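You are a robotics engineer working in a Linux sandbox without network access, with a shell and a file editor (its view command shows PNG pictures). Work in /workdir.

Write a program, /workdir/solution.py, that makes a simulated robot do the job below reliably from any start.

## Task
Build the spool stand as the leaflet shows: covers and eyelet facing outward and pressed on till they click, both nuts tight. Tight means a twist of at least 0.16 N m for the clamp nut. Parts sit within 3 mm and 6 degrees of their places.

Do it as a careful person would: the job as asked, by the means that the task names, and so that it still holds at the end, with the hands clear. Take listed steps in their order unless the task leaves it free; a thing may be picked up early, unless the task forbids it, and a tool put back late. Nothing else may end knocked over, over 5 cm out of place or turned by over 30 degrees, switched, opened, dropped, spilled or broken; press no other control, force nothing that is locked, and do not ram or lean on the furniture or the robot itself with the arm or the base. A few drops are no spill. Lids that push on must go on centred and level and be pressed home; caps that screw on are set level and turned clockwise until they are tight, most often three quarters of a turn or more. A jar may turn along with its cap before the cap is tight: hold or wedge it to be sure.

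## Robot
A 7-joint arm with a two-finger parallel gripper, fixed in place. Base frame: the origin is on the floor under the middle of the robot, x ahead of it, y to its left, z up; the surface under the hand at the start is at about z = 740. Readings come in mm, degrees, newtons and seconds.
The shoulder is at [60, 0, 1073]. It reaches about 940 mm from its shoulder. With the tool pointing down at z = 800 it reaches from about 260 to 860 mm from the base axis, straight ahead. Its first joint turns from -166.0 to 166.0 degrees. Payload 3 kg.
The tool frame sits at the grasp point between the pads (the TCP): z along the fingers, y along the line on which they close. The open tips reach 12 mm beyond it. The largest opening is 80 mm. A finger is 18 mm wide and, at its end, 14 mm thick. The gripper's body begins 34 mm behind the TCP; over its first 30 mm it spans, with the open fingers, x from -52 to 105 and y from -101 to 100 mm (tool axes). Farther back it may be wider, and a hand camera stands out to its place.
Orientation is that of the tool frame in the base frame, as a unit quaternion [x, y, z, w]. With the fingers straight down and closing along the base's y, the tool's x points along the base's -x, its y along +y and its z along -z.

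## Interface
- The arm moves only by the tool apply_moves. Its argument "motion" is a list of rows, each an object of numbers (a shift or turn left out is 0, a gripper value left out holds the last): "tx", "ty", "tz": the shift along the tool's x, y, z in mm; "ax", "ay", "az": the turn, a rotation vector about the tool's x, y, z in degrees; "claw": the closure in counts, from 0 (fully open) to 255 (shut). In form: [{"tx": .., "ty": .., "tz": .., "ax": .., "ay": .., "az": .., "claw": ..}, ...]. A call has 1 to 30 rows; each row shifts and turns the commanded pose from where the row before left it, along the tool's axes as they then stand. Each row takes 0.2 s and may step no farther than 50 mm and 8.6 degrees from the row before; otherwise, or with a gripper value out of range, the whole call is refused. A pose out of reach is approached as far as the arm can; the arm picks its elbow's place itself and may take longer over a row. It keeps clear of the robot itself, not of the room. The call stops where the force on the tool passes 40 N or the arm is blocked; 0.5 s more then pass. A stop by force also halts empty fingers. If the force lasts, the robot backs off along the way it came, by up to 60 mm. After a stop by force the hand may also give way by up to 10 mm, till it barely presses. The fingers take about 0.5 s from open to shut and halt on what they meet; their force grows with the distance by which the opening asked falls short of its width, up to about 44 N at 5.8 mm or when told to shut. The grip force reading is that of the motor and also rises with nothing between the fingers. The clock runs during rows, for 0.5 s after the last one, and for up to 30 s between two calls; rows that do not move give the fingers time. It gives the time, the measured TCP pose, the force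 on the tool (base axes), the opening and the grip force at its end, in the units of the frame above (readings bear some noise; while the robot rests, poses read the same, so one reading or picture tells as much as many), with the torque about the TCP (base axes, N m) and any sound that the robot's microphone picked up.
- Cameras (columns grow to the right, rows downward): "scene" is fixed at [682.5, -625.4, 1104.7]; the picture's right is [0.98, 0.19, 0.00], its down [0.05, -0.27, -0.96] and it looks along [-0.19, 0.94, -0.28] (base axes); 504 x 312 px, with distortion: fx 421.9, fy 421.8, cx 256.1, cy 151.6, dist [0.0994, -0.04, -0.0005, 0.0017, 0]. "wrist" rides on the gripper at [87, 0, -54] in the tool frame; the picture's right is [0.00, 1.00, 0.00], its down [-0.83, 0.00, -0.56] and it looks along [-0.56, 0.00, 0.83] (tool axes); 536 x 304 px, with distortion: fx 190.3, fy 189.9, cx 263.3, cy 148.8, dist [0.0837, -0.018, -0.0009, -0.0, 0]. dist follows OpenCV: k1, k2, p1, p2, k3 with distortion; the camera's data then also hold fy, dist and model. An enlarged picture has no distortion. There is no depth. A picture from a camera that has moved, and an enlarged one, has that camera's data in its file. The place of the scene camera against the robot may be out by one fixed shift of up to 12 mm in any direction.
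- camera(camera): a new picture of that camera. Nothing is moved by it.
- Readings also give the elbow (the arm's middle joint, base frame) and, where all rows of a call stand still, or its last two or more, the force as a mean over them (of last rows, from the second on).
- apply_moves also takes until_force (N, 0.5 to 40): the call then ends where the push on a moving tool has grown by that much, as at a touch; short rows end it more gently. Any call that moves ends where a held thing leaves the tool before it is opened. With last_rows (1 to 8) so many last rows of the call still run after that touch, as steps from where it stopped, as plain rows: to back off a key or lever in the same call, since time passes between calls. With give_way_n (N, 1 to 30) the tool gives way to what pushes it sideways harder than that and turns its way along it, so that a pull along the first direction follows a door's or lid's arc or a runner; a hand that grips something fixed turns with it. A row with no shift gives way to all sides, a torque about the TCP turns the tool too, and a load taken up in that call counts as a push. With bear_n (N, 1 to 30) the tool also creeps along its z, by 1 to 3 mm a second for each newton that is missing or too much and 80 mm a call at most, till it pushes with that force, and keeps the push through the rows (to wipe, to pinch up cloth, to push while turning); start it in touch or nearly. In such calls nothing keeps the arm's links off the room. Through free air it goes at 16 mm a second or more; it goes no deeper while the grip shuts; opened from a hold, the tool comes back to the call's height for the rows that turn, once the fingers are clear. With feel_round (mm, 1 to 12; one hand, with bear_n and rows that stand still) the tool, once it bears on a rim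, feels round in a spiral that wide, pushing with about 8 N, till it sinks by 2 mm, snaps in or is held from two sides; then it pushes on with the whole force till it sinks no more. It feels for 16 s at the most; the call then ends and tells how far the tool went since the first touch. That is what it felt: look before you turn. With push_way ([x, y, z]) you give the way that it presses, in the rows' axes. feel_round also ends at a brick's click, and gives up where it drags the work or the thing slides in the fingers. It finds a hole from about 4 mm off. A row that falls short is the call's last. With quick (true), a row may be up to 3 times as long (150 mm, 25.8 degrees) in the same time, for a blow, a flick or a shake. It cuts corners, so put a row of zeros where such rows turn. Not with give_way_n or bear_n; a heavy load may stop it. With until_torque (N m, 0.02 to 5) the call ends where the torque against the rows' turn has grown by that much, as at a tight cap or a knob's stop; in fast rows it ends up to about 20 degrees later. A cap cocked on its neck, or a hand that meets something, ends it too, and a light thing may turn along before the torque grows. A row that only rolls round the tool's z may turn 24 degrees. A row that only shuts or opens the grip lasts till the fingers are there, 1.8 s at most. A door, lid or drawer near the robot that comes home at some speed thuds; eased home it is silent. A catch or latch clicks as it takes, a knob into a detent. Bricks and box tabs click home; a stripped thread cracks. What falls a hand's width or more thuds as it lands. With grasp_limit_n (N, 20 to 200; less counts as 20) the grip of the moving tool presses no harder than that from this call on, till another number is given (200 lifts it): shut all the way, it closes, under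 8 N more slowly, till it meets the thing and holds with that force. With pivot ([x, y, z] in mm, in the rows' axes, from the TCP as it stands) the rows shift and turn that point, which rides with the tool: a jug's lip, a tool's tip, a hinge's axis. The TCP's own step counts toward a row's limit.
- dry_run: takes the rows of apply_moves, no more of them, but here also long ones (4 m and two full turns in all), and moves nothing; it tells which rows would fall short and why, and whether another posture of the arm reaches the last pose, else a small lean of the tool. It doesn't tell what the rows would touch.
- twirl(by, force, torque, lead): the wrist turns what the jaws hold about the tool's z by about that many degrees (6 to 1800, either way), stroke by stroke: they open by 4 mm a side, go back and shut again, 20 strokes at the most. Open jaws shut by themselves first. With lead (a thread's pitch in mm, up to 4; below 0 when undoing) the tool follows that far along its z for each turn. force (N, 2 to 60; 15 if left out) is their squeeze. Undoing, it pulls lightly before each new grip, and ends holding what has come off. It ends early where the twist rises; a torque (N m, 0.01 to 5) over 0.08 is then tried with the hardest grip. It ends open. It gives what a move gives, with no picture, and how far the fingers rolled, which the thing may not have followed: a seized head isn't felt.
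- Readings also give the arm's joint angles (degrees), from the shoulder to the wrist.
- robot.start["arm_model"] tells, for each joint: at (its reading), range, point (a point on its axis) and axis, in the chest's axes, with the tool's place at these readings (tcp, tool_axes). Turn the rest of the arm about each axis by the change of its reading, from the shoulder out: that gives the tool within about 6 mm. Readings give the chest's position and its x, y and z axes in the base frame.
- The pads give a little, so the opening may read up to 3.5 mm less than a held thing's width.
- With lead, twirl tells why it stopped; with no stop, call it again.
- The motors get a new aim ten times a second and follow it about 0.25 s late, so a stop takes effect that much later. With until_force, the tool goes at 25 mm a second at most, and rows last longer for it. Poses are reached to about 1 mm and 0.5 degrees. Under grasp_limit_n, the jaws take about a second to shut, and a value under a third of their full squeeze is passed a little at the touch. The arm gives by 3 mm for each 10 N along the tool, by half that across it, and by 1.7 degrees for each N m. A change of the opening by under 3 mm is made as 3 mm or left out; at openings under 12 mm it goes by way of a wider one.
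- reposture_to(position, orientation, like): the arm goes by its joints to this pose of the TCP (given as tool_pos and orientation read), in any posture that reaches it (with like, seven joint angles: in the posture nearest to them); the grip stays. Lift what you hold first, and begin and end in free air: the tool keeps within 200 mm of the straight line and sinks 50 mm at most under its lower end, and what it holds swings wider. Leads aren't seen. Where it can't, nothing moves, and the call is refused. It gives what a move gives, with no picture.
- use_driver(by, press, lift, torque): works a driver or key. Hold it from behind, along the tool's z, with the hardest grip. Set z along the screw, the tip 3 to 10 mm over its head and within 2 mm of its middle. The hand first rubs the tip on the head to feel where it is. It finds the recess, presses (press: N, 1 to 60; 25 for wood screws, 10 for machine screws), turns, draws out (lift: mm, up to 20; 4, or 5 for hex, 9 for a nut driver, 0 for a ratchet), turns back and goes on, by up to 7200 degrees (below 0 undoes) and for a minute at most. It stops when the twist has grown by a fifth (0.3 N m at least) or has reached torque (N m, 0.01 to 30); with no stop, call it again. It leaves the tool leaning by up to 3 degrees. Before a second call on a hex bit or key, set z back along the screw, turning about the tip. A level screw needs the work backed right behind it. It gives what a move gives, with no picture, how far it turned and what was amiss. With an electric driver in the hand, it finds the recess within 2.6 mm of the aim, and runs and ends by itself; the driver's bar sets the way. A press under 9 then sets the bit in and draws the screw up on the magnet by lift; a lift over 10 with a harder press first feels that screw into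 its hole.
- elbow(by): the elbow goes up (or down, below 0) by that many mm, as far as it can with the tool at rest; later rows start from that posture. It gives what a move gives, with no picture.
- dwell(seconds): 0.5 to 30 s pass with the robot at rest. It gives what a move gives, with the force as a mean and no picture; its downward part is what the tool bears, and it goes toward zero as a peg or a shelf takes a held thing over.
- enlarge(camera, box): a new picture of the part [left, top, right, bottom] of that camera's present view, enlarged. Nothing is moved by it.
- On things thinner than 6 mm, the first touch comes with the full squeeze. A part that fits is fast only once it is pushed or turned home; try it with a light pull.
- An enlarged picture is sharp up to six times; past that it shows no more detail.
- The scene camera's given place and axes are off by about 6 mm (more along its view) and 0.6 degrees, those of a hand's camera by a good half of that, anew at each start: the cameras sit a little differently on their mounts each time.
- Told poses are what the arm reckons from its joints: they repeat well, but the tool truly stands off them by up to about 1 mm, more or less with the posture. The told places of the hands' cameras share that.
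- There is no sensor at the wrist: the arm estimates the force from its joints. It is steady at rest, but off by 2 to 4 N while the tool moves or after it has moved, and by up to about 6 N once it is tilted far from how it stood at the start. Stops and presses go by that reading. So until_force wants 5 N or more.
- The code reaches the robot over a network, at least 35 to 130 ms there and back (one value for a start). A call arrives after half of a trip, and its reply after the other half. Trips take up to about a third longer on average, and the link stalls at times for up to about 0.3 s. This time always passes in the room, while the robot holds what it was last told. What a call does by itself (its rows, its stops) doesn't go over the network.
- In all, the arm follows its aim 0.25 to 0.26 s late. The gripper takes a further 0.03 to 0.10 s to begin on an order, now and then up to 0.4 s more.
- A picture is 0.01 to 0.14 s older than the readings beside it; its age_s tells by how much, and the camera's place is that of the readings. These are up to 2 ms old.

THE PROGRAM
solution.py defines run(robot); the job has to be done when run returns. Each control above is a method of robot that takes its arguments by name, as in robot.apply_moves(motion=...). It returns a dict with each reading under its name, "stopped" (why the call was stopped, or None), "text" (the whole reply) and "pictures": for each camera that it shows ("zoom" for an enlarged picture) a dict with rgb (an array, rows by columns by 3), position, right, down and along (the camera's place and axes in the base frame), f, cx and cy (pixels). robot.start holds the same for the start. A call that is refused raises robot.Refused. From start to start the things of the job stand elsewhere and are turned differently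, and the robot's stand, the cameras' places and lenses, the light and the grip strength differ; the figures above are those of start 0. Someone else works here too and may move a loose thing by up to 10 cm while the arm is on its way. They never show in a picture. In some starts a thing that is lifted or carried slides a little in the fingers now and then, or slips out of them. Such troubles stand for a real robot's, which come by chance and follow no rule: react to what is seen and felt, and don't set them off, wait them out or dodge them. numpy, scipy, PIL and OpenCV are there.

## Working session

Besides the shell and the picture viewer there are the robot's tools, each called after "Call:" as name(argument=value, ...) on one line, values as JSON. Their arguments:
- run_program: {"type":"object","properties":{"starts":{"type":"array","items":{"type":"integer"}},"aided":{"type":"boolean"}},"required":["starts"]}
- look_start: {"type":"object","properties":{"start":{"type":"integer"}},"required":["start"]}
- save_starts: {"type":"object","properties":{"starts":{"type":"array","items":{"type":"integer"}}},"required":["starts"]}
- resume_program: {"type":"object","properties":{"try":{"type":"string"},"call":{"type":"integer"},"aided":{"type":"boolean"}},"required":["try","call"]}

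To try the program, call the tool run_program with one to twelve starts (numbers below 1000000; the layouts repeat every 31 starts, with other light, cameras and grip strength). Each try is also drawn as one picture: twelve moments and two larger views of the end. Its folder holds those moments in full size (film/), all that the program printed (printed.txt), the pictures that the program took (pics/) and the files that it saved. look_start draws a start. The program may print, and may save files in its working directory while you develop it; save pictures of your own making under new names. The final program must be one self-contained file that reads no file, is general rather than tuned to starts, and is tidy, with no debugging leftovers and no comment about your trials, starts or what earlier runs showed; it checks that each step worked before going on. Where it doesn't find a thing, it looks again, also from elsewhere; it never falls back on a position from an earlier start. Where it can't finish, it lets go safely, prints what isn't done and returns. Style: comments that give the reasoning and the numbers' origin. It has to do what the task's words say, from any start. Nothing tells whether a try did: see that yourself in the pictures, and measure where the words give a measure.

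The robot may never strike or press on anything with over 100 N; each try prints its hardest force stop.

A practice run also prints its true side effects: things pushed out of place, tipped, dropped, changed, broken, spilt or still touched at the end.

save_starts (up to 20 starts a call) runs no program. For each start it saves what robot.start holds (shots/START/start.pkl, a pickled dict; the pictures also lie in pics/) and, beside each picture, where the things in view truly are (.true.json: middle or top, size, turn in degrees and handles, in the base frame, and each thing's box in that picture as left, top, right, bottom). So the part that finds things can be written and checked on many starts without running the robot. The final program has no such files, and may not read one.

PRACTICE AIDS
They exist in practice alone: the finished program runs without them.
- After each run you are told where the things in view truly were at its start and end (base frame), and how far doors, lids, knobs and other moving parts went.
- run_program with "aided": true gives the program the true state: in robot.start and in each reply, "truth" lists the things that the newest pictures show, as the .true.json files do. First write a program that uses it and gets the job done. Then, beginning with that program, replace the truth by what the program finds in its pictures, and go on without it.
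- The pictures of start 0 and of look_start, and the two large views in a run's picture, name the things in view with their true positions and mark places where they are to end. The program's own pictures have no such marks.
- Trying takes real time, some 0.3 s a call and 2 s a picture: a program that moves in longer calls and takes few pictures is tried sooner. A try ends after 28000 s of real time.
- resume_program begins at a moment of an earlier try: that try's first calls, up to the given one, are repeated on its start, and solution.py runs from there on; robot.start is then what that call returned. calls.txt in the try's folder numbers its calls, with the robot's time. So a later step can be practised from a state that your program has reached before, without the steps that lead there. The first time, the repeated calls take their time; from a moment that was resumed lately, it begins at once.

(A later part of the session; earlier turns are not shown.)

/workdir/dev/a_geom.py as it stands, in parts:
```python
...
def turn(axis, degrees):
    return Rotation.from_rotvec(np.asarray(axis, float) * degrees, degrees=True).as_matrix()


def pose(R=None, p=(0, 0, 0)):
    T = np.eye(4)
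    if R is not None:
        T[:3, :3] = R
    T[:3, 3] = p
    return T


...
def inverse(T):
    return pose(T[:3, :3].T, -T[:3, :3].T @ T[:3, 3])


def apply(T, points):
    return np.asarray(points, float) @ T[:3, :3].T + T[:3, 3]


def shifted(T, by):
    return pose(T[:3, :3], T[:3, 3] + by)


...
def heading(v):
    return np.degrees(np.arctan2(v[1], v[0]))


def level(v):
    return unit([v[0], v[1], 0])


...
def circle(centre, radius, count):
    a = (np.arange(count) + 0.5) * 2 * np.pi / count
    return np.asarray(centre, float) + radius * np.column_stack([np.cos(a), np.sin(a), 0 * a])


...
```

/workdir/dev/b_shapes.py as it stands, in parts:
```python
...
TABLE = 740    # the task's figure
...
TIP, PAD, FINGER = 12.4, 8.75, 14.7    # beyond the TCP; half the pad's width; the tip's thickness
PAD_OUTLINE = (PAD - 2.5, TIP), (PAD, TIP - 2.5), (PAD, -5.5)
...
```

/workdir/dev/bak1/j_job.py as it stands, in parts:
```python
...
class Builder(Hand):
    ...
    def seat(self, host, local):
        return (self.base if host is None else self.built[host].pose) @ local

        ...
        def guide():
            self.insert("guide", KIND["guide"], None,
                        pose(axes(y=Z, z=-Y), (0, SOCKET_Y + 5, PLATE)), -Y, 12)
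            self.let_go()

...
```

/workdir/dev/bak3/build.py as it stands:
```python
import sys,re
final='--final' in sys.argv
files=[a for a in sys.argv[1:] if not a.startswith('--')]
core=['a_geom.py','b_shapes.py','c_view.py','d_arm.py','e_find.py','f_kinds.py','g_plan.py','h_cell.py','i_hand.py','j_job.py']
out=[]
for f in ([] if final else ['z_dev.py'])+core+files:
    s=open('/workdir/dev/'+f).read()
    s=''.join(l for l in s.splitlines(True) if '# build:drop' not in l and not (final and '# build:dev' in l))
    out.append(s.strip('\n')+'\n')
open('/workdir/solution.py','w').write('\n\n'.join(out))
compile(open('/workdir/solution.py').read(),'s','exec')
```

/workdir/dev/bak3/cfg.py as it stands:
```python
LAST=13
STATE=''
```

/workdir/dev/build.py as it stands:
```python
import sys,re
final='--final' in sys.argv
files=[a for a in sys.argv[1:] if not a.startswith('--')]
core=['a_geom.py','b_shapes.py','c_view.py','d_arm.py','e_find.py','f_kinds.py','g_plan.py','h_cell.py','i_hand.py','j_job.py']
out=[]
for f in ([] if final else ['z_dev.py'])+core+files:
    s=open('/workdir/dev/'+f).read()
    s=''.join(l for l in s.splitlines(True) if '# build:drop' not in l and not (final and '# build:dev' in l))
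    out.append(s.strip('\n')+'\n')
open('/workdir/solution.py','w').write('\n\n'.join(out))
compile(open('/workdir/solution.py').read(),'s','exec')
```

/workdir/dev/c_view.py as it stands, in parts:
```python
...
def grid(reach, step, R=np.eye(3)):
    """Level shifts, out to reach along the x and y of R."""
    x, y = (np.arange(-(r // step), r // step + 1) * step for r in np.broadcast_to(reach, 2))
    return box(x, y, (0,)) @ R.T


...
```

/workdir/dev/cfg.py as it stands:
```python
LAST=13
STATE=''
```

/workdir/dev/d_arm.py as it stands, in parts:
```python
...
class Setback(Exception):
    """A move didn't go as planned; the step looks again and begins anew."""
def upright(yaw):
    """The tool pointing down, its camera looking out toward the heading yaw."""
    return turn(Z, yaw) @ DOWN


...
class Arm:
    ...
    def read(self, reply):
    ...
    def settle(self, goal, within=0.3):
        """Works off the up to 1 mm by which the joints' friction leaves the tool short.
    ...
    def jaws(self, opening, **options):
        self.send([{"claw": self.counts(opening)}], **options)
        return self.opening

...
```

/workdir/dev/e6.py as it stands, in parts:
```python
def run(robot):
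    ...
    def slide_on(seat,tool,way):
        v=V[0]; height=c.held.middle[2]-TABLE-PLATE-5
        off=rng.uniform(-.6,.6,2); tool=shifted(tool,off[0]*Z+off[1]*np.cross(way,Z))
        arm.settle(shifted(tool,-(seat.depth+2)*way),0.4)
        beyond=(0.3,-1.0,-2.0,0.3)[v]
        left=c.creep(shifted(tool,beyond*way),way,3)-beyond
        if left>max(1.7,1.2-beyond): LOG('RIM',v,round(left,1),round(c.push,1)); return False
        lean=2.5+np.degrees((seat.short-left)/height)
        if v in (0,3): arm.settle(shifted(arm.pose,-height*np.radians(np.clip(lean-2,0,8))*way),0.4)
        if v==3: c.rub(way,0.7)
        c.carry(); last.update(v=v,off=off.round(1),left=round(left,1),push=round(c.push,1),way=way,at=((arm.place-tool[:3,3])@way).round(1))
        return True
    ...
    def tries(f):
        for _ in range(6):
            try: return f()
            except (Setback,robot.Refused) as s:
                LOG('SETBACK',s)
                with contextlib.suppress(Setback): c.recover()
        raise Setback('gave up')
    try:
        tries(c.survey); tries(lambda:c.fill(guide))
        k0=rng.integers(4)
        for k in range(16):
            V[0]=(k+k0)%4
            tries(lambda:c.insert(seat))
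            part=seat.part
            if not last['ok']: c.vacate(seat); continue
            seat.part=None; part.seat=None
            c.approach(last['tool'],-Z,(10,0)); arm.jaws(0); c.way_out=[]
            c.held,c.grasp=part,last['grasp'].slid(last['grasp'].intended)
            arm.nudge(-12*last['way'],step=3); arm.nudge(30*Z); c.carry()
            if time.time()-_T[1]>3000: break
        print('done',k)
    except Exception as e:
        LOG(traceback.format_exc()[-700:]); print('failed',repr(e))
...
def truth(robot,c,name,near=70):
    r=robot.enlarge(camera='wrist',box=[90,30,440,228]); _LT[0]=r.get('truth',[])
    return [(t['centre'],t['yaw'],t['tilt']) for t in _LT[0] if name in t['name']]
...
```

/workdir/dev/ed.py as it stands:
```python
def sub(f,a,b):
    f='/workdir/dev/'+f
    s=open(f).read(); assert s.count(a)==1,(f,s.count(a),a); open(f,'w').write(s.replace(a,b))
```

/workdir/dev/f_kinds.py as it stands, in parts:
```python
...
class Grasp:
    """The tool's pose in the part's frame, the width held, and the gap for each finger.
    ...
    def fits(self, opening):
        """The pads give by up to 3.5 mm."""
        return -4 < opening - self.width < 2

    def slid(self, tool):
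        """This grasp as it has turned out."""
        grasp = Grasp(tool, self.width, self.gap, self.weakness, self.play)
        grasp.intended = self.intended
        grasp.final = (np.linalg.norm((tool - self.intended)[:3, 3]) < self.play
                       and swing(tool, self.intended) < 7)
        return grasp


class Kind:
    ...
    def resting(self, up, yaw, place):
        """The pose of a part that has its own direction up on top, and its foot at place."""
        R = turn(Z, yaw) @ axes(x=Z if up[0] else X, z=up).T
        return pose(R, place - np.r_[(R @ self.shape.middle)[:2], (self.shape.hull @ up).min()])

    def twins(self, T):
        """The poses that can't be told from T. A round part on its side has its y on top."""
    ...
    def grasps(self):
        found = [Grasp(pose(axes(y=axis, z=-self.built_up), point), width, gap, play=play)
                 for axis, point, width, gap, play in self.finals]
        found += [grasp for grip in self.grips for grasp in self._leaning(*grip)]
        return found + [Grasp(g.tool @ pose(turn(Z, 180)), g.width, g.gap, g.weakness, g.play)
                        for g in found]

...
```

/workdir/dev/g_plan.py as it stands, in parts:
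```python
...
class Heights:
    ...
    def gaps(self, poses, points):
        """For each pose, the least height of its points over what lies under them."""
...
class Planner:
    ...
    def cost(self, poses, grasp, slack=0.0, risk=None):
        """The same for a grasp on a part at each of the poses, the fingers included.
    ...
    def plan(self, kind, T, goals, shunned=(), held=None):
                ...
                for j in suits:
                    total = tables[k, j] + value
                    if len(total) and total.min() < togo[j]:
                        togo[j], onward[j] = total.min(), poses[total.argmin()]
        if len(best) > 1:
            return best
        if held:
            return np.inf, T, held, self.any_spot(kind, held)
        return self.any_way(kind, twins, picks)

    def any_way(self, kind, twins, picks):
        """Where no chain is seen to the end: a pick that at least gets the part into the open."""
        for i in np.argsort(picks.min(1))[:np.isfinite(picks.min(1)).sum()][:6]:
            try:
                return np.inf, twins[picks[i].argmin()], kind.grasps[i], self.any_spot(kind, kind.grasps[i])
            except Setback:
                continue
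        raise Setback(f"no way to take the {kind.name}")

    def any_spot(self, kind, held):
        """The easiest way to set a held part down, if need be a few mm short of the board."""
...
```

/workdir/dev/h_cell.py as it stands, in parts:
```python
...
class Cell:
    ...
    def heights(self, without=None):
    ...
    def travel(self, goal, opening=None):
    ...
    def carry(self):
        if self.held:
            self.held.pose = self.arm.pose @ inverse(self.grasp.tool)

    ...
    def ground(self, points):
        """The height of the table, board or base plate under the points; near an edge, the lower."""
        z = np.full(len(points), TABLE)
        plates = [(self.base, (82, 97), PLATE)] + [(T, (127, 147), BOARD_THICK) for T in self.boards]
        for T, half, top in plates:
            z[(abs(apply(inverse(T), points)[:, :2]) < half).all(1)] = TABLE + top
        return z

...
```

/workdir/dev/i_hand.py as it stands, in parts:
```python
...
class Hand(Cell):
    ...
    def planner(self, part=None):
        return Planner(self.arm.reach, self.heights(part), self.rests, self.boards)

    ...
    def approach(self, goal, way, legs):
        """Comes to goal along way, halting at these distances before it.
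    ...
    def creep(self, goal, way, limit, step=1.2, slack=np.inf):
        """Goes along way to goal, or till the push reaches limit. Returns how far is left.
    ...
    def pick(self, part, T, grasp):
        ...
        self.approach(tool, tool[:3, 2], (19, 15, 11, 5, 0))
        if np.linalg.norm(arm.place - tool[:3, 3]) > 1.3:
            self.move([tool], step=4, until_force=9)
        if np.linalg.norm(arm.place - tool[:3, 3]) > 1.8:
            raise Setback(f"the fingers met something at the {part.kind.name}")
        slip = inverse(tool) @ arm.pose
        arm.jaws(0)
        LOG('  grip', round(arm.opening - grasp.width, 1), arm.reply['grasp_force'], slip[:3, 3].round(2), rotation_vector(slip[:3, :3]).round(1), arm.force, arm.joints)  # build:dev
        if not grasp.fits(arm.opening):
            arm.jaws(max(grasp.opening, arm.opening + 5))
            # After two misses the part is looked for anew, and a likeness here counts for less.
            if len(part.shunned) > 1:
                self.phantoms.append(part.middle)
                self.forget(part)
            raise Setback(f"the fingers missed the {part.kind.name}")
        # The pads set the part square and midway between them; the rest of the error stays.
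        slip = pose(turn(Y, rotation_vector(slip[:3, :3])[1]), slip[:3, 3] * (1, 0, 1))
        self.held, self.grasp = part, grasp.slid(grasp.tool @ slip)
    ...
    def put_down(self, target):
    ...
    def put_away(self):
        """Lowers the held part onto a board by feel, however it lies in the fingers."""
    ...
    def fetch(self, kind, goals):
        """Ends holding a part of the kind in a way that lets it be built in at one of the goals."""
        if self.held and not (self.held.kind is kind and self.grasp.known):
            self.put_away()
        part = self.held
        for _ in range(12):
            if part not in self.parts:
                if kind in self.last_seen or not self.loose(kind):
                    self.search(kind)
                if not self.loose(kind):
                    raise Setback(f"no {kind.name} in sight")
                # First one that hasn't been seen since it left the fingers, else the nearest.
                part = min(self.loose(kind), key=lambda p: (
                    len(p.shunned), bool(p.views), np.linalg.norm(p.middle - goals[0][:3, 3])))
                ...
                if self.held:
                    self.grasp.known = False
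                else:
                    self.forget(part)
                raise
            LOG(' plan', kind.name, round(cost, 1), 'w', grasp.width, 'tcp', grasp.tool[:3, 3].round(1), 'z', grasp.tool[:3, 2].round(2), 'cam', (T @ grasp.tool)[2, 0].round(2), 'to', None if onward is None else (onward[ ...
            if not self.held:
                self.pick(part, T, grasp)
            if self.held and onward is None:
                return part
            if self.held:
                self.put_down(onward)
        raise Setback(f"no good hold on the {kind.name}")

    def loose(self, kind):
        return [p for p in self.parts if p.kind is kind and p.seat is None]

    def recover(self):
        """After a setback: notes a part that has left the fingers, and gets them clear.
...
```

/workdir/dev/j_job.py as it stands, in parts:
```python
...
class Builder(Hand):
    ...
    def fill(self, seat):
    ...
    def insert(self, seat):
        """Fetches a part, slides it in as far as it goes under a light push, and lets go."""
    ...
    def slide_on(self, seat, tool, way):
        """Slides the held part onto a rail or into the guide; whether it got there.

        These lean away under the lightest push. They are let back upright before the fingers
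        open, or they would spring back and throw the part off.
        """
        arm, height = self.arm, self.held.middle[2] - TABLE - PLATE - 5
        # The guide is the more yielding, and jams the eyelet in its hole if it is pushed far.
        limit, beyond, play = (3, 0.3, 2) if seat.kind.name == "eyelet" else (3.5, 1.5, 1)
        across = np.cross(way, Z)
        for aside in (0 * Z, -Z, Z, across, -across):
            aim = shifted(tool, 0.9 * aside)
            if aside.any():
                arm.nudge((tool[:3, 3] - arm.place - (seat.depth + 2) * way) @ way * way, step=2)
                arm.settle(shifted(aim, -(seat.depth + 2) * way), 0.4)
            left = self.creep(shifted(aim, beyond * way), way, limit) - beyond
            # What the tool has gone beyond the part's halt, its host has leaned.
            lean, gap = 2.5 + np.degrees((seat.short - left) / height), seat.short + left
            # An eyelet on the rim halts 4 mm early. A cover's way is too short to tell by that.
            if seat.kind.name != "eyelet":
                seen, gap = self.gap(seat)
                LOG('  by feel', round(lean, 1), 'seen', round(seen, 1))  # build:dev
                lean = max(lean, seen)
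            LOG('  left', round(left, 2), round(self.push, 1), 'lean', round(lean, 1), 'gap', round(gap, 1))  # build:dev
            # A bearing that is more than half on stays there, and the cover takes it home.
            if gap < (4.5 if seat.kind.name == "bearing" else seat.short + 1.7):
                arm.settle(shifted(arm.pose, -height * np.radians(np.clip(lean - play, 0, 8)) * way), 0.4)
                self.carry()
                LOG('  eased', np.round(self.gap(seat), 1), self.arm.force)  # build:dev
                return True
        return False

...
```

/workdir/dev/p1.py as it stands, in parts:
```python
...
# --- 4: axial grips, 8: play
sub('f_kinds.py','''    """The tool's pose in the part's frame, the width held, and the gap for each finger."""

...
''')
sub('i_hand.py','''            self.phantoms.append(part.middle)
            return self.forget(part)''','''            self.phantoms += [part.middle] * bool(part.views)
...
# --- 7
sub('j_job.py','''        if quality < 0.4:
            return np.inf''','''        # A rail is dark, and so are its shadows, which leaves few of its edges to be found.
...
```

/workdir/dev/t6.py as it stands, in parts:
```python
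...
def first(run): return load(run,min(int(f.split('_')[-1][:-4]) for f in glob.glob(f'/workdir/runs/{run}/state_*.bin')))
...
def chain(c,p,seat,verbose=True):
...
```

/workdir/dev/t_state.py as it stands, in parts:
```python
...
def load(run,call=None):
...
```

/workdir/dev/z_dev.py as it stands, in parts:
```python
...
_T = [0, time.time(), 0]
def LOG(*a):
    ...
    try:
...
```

```bash
cd /workdir/dev; cat > t19.py <<'EOF'
import glob,ast,re,os,sys,numpy as np
rows=[]
for d in sorted(glob.glob('/workdir/runs/03[36]_start*')):
    if not os.path.exists(d+'/truth.txt'): continue
    L=open(d+'/log.txt').read().split('\n')
    tr={int(l.split(' ',1)[0]):ast.literal_eval(l.split(' ',1)[1]) for l in open(d+'/truth.txt')}
    step=None; left=None
    for i,l in enumerate(L):
        if ' STEP ' in l: step=l.split()[4]
        if ' left ' in l: left=' '.join(l.split()[3:])
        if ' eased ' in l and step=='eyelet':
            c=int(l.split()[1][1:]); t=tr.get(c,[]); g=[x for x in t if x[0]=='guide']; e=[x for x in t if x[0]=='eyelet']
            nxt=[x for x in L[i:i+14] if 'squeeze 0' in x]
            print(os.path.basename(d),left,'| seen',re.findall(r'\[([^\]]*)\]',l)[0],'| true lean',90-g[0][5] if g else None,'d',round(np.hypot(g[0][1]-e[0][1],g[0][2]-e[0][2]),1) if g and e else None,'| sq',nxt[0].split()[4] if nxt else None)
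EOF
python3 t19.py; cd ../runs; ls 036_start0/ov13[01]*; for k in 32 37 39 41 34; do echo == $k; grep -E "seed eyelet|locate eyelet|toppled" 037_start$k/log.txt | tail -2 | cut -c1-150; done
```

```text
033_start10 -0.25 1.5 lean 5.8 gap 2.0 | seen 3.9 2.3 | true lean 2 d 7.2 | sq 18.8
033_start13 -0.31 3.2 lean 5.9 gap 2.0 | seen 2.9 1.8 | true lean 2 d 7.1 | sq 18.9
033_start14 -0.59 -0.7 lean 6.9 gap 2.3 | seen 4 2.5 | true lean 3 d 6.4 | sq 18.7
033_start16 -0.48 2.7 lean 6.9 gap 2.2 | seen 3.9 2.9 | true lean 3 d 6.4 | sq 18.9
033_start4 -0.43 2.3 lean 3.9 gap 0.6 | seen 3.9 0.6 | true lean 6 d 6.4 | sq None
033_start5 -0.58 3.2 lean 7.0 gap 2.3 | seen 2.9 1.9 | true lean 2 d 7.1 | sq 18.9
033_start7 -0.05 0.9 lean 3.8 gap 1.1 | seen 3.8 1.1 | true lean 5 d 6.4 | sq 19.0
033_start8 -0.46 2.7 lean -2.2 gap -3.8 | seen 3.6 0.5 | true lean 7 d 5.7 | sq 10.0
033_start8 -0.72 2.0 lean 6.0 gap 1.9 | seen 1.8 0.6 | true lean 5 d 5.8 | sq 10.0
033_start8 -1.14 1.8 lean -2.1 gap -4.4 | seen -2.1 -4.4 | true lean 6 d 6.4 | sq 10.0
033_start8 -0.32 1.8 lean 4.6 gap 1.1 | seen 4 1.2 | true lean 6 d 6.4 | sq 10.0
033_start8 -0.28 2.1 lean 4.3 gap 1.0 | seen 4.2 1.1 | true lean 6 d 5.8 | sq 10.0
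033_start8 -0.6 2.4 lean 6.1 gap 2.1 | seen 2.5 0.9 | true lean 3 d 6.4 | sq 18.9
036_start0 -0.58 1.4 lean 5.4 gap 0.9 | seen 3.9 3.2 | true lean 3 d 7.2 | sq 18.7
036_start1 -0.64 2.7 lean 5.5 gap 0.9 | seen 2.9 1.6 | true lean 3 d 6.4 | sq 9.9
036_start1 -0.72 2.3 lean 5.6 gap 0.8 | seen 2 1.6 | true lean 4 d 11.7 | sq 9.9
036_start12 -1.13 1.2 lean 6.1 gap 0.4 | seen 4.6 3.5 | true lean 2 d 7.1 | sq 10.0
036_start12 -0.15 1.7 lean 4.8 gap 1.3 | seen 2.9 2.6 | true lean 2 d 7.1 | sq 18.9
036_start15 0.1 3.9 lean 4.4 gap 1.6 | seen 2.6 1.6 | true lean 4 d 6.4 | sq 19.0
036_start17 0.85 3.0 lean 3.4 gap 2.3 | seen 2.6 1.6 | true lean 2 d 7.1 | sq 18.9
036_start18 -0.82 3.5 lean 5.7 gap 0.7 | seen 4.6 3.6 | true lean 3 d 6.4 | sq 18.9
036_start19 -0.72 2.8 lean 5.6 gap 0.8 | seen 2.8 1.7 | true lean 2 d 6.4 | sq 18.9
036_start2 -0.28 4.2 lean 5.0 gap 1.2 | seen 2.9 1.6 | true lean 3 d 6.4 | sq 18.9
036_start3 0.2 3.2 lean 4.3 gap 1.7 | seen 1.9 1.3 | true lean 3 d 7.1 | sq 19.0
036_start4 -0.72 2.7 lean 5.6 gap 0.8 | seen 3.8 2.6 | true lean 3 d 7.1 | sq 19.0
036_start8 -0.44 3.6 lean 5.2 gap 1.1 | seen 2.6 1.4 | true lean 5 d 5.8 | sq 18.9
036_start9 -0.36 1.6 lean 5.1 gap 1.1 | seen 2.5 2.1 | true lean 2 d 6.7 | sq 18.9
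036_start0/ov1310_gap.jpg
036_start0/ov1316_host.jpg
== 32
449 #352 seed eyelet [631 207] 0.72 ([631.5 208 747.9] [0 1 0])
452 #359 seed eyelet [631 207] 0.69 ([631.9 207.8 747.9] [0 1 0])
== 37
480 #358 seed eyelet [546 464] 0.76 ([547.3 465.5 748] [0 1 0.04])
483 #365 seed eyelet [546 465] 0.72 ([547.3 465.7 747.9] [0 1 0])
== 39
973 #731 seed eyelet [698 390] 0.68 ([700.8 391.6 748] [0 0.99 0.1])
976 #738 seed eyelet [698 390] 0.61 ([700.9 391 747.9] [0 1 0])
== 41
657 #491 seed eyelet [467 381] 0.86 ([468.1 381.8 747.9] [0 1 0])
660 #498 seed eyelet [467 381] 0.88 ([468 381.9 747.9] [0 1 0])
== 34
957 #658 toppled? 0.5 0.26 [0 0 1]
957 #658 locate eyelet 5 0.5 [2.1 0 -0.1] [472.8 514.9 755.7] [-0.02 -0.04 -1]
```

```bash
cd /workdir/dev; cat > t20.py <<'EOF'
from t_state import *
import cv2
h_cell.LOG=lambda *a:0
def state12(run):
    for call in sorted(int(f.split('_')[-1][:-4]) for f in glob.glob(f'/workdir/runs/{run}/state_*.bin')):
        c=load(run,call)
        if sum(s.done for s in c.seats)==12: return c
def drop(c,kind,up,xy,yaw):
    return kind.resting(up,yaw,np.r_[xy,c.ground(np.array([[*xy,0.]]))[0]].astype(float))
if __name__=='__main__':
  ims=[]
  for run,xy in (('036_start1',(631,207)),('036_start8',(701,391)),('033_start10',(468,382))):
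    c=state12(run); K=c.seats[12].kind; part=c.loose(K)[0]; P=c.planner(part)
    h=c.heights(part).z; im=cv2.applyColorMap(np.clip((h-740)*4,0,255).astype(np.uint8),cv2.COLORMAP_BONE); im=cv2.resize(im,None,fx=2,fy=2,interpolation=cv2.INTER_NEAREST)
    G=[g for g in K.grasps if -g.tool[1,2]>.42]; n=bad=0
    pts=np.array([p for p in c.base[:2,3]+grid(216,9)[:,:2]]); 
    poses=np.array([drop(c,K,Y,p,a) for p in pts for a in (0,45,90,135,180,225,270,315)])
    valid=(P.heights.gaps(poses,K.shape.points)>-.8)
    ok=np.zeros(len(poses),bool)
    for g in G:
        todo=valid&~ok; ok[todo]=np.isfinite(P.cost(poses[todo],g,risk=4))
    for p,v,o in zip(pts,valid.reshape(-1,8),ok.reshape(-1,8)):
        if v.any():
            f=o[v].mean(); cv2.circle(im,(int(p[1]+800),int(p[0]+200)),3,(0,int(255*f),int(255*(1-f))),-1)
    cv2.circle(im,(xy[1]+800,xy[0]+200),8,(255,255,0),2)
    b=c.base[:2,3].astype(int); ims.append(im[b[0]+200-240:b[0]+200+240,b[1]+800-240:b[1]+800+240][::-1,::-1]); print(run,ok[valid].mean())
  cv2.imwrite('/workdir/pics/a.png',np.hstack(ims))
EOF
time python3 t20.py; grep -c "fallen off" ../runs/03[036]_start*/log.txt | grep -v ":0"; grep -h "fallen off" ../runs/03[036]_start*/log.txt | cut -d' ' -f3- | sort | uniq -c
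```

```text
036_start1 0.8866788444624856
036_start8 0.9001172027607761
033_start10 0.837303097176775
../runs/030_start1/log.txt:1
../runs/030_start8/log.txt:1
../runs/033_start4/log.txt:1
../runs/033_start8/log.txt:5
../runs/036_start1/log.txt:2
../runs/036_start12/log.txt:1
      1 SETBACK the cover has fallen off
     10 SETBACK the eyelet has fallen off
real	0m24.401s
user	0m24.687s
sys	0m0.272s
```

View /workdir/pics/a.png

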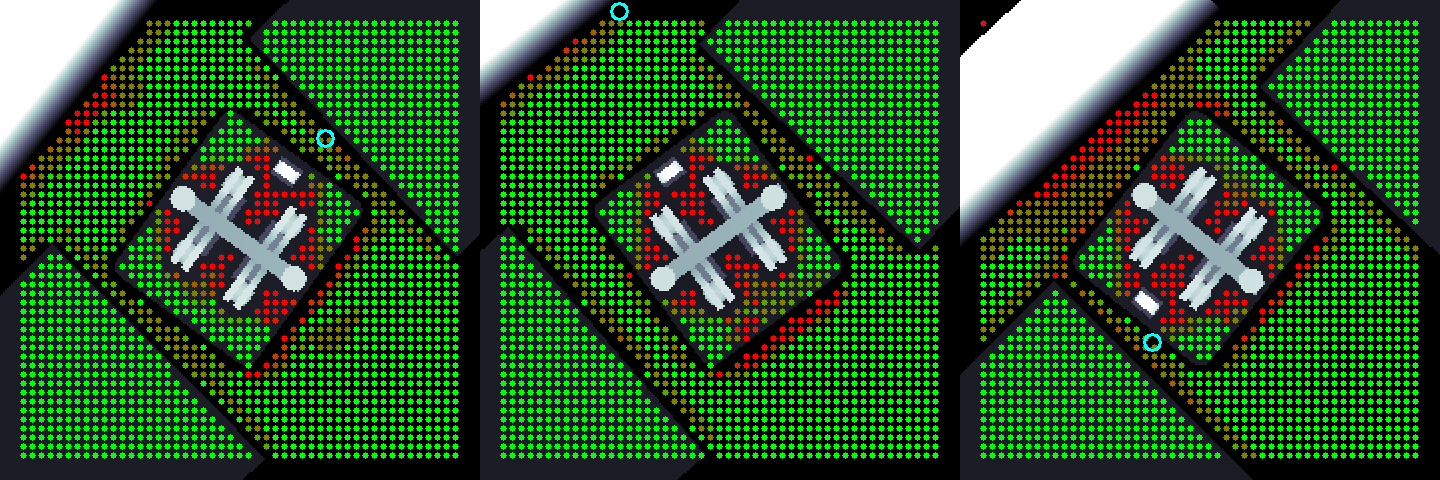

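```bash
cd /workdir/runs; python3 - <<'EOF'
import glob,re,collections
n=0
for d in sorted(glob.glob('03[036]_start*')):
    L=open(d+'/log.txt').read().split('\n'); out=[]; kind=None; t0=0; n+=1
    for i,l in enumerate(L):
        w=l.split()
        if ' plan ' in l: kind=w[3]
        if ' grip ' in l: t0=int(w[0])
        if 'SETBACK' in l and ('left the tool' in l or 'has slipped' in l):
            nxt=[x for x in L[i:i+60] if ' locate '+kind in x or 'no way' in x or 'in sight' in x][:1]
            m=re.findall(r'\[([^\]]*)\]',nxt[0]) if nxt else ''
            out.append(f"{kind}+{int(w[0])-t0}s->{m[1:] if m else nxt}")
    if out: print(d,' | '.join(out))
print(n)
EOF
```

```text
030_start1 guide+2s->['239.6 395.7 753.4', '0 0 1']
030_start10 rail+3s->['395.8 530.4 756.7', '0 0 1']
030_start8 cover+4s->['328.9 577.2 766', '0 1 0']
030_start9 rail+2s->['192 #131 SETBACK no way to take the rail']
033_start10 cover+4s->['730.1 85.2 759.8', '0 0 1'] | cover+2s->['464.4 445.7 751.8', '0 0 1']
033_start12 rail+2s->['488.4 482.9 756.5', '0 0 1'] | cover+5s->['501.1 420.8 748.6', '0.02 0.21 0.98'] | guide+7s->['316.3 558.2 776.6', '0.01 0.99 0.14']
033_start16 rail+6s->['419.4 445.4 778.2', '-0.11 0.99 0']
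033_start9 bearing+2s->['834 #663 SETBACK no bearing in sight'] | guide+4s->['454.2 365.9 777', '-0.1 0.99 0.03'] | guide+84s->['480.3 400.4 776.6', '0 0.99 0.11']
036_start1 rail+4s->['489.1 426.7 756.5', '0 0 1'] | rail+3s->['432.7 584.8 755.6', '-0.12 0.05 0.99'] | rail+1s->['673.2 183.2 756.5', '0 0 1'] | guide+6s->['382.9 235.8 745', '0 0 -1']
036_start12 cover+2s->['403.8 561 765.7', '0 1 0']
036_start15 cover+3s->['780.6 147.3 760.5', '0 0 1']
036_start4 bearing+7s->['426.3 331.2 743.5', '0 0 1']
036_start8 rail+5s->['396.6 627.1 754.8', '-0.11 0 0.99']
036_start9 bearing+15s->['757 #536 SETBACK no way to take the bearing']
36
```

```bash
cd /workdir/dev; cat > p2.py <<'EOF'
from ed import sub
sub('f_kinds.py','''        grasp.intended = self.intended
''','''        grasp.intended, grasp.known = self.intended, self.known
''')
sub('g_plan.py','''        return self.any_way(kind, twins, picks)

    def any_way(self, kind, twins, picks):
        """Where no chain is seen to the end: a pick that at least gets the part into the open."""
        for i in np.argsort(picks.min(1))[:np.isfinite(picks.min(1)).sum()][:6]:
            try:
                return np.inf, twins[picks[i].argmin()], kind.grasps[i], self.any_spot(kind, kind.grasps[i])
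            except Setback:
                continue
        raise Setback(f"no way to take the {kind.name}")
''','''        # No chain is seen to the end, so any pick will do that gets the part into the open.
        proper = [(twins[picks[i].argmin()], grasps[i]) for i in np.argsort(first)[:6] if first[i] < np.inf]
        for P, grasp in itertools.chain(proper, self.scoops(kind, T)):
            with contextlib.suppress(Setback):
                return np.inf, P, grasp, self.any_spot(kind, grasp)
        raise Setback(f"no way to take the {kind.name}")

    def scoops(self, kind, T):
        """For a part that lies against an edge: grips on whatever of it the fingers get round.

        It will turn as they close, so how it is then held isn't known.
        """
        points, middle = apply(T, kind.shape.points), apply(T, kind.shape.middle)
        pad, found = np.array([(s * x, 0, z) for x, z in PAD_OUTLINE for s in (-1, 1)]), []
        for yaw, lean, aside, rise in itertools.product(
                range(0, 360, 12), (0, -25, 25, -50, 50), (0, -4, 4, -7, 7), (1.5, 4)):
            R = upright(yaw) @ turn(Y, lean)
            tool = pose(R, middle - 6 * R[:, 2] + aside * level(R[:, 0]))
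            tool[2, 3] = points[:, 2].min() + rise - (pad @ R[2]).min()
            x, y, z = apply(inverse(tool), points).T
            y = y[(abs(x) < PAD + 2) & (z < TIP + 1)]
            if len(y) > 20 and np.ptp(y) < 70 and z.min() > -31:
                tool = shifted(tool, R[:, 1] * (y.min() + y.max()) / 2)
                grasp = Grasp(inverse(T) @ tool, np.ptp(y), 3, 0.15 * abs(aside) + 0.4 * rise)
                grasp.known = False
                found.append((self.cost(T[None], grasp, risk=4)[0], grasp))
        yield from ((T, grasp) for cost, grasp in sorted(found, key=lambda f: f[0])[:6] if cost < np.inf)
''')
sub('i_hand.py','''        if not grasp.fits(arm.opening):
            arm.jaws(max(''','''        if not grasp.known and arm.opening > 3:
            grasp.width = arm.opening + 1
        if not grasp.fits(arm.opening):
            arm.jaws(max(''')
sub('i_hand.py','''            if self.held and onward is None:
                return part
            if self.held:
                self.put_down(onward)
''','''            if self.held and onward is None:
                return part
            if self.held and self.grasp.known:
                self.put_down(onward)
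            elif self.held:
                self.put_away()
''')
sub('j_job.py','''        # The guide is the more yielding, and jams the eyelet in its hole if it is pushed far.
        limit, beyond, play = (3, 0.3, 2) if seat.kind.name == "eyelet" else (3.5, 1.5, 1)
''','''        # The guide is the more yielding, and jams the eyelet in its hole if it is pushed far.
        # It also throws it from a lean of only 3 degrees, so it is drawn a little past upright.
        limit, beyond, rest = (3, 0.3, -1.8) if seat.kind.name == "eyelet" else (3.5, 1.5, 1)
''')
sub('j_job.py','np.clip(lean - play, 0, 8)','np.clip(lean - rest, 0, 9)')
EOF
python3 p2.py; cat > t21.py <<'EOF'
from t20 import *
rng=np.random.default_rng(0)
for run in ('036_start1','036_start8','033_start10'):
    c=state12(run); part=c.loose(c.seats[12].kind)[0]; P=c.planner(part)
    for K,up in ((c.seats[12].kind,Y),(c.seats[2].kind,Z),(c.seats[2].kind,Y)):
        res=[]; t=time.time()
        while len(res)<8:
            p=c.base[:2,3]+rng.uniform(-200,200,2); T=drop(c,K,up,p,rng.uniform(0,360))
            if T[2,3]>752+4*(K.name=='bearing' and up is Y) or P.heights.gaps(T[None],K.shape.points)[0]<-.8 or c.ground(np.array([[*p,0]]))[0]>740: continue
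            tw=np.array(K.twins(T))
            if any(np.isfinite(P.cost(tw,g,risk=4)).any() for g in K.grasps if -(tw[0][:3,:3]@g.tool[:3,2])[2]>.42 or len(tw)>1): continue
            s=list(P.scoops(K,K.twins(T)[0])); res.append(len(s)>0)
        print(run,K.name,up,np.mean(res),round((time.time()-t)/8,1),flush=True)
EOF
timeout 550 python3 t21.py
```

```text
036_start1 eyelet [0. 1. 0.] 1.0 2.2
036_start1 bearing [0. 0. 1.] 0.875 2.4
036_start1 bearing [0. 1. 0.] 0.875 2.6
036_start8 eyelet [0. 1. 0.] 0.75 2.2
036_start8 bearing [0. 0. 1.] 0.25 2.6
036_start8 bearing [0. 1. 0.] 0.875 3.7
033_start10 eyelet [0. 1. 0.] 1.0 2.0
033_start10 bearing [0. 0. 1.] 0.75 2.0
033_start10 bearing [0. 1. 0.] 0.5 2.1
```

```bash
cd /workdir/dev; python3 - <<'EOF'
s=open('e6.py').read()
a=s.index("        off=rng.uniform"); b=s.index("        c.carry(); last.update")
s=s[:a]+'''        off=rng.uniform(-.3,.3,2); tool=shifted(tool,off[0]*Z+off[1]*np.cross(way,Z))
        arm.settle(shifted(tool,-(seat.depth+2)*way),0.4)
        beyond=0.3
        left=c.creep(shifted(tool,beyond*way),way,3)-beyond
        if left>1.7: LOG('RIM',v,off.round(1),round(left,1),round(c.push,1)); return False
        lean=2.5+np.degrees((seat.short-left)/height)
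        arm.settle(shifted(arm.pose,-height*np.radians(np.clip(lean-(-0.6,-1.8,-3.0)[v],0,10))*way),0.4)
'''+s[b:]
s=s.replace("k0=rng.integers(4)","k0=rng.integers(3)").replace("range(16)","range(12)").replace("(k+k0)%4","(k+k0)%3")
s=s.replace("c.approach(last['tool'],-Z,(10,0)); arm.jaws(0)","c.approach(shifted(last['tool'],0*Z),-Z,(10,0)); arm.jaws(0)")
s=s.replace("""            if time.time()-_T[1]>3000: break
""","""            if k>=9:
                side=c.boards[k%2][:3,3]; p=c.base[:3,3]+level(side-c.base[:3,3])*112+np.cross(Z,level(side-c.base[:3,3]))*rng.uniform(-50,50)
                tries(lambda:c.travel(pose(upright(heading(p)+rng.uniform(-60,60)),np.r_[p[:2],TABLE+(40 if k==9 else 55)])))
                arm.jaws(30); arm.jaws(0); LOG('DROP',p.round()); c.recover()
            if time.time()-_T[1]>3000: break
""")
s=s.replace("tries(lambda:c.insert(seat))","tries(lambda:c.insert(seat) if guide.done else (c.fill(guide),c.insert(seat)))")
open('e7.py','w').write(s)
EOF
python3 build.py cfg.py x0.py e7.py
```

```text
(no output)
```

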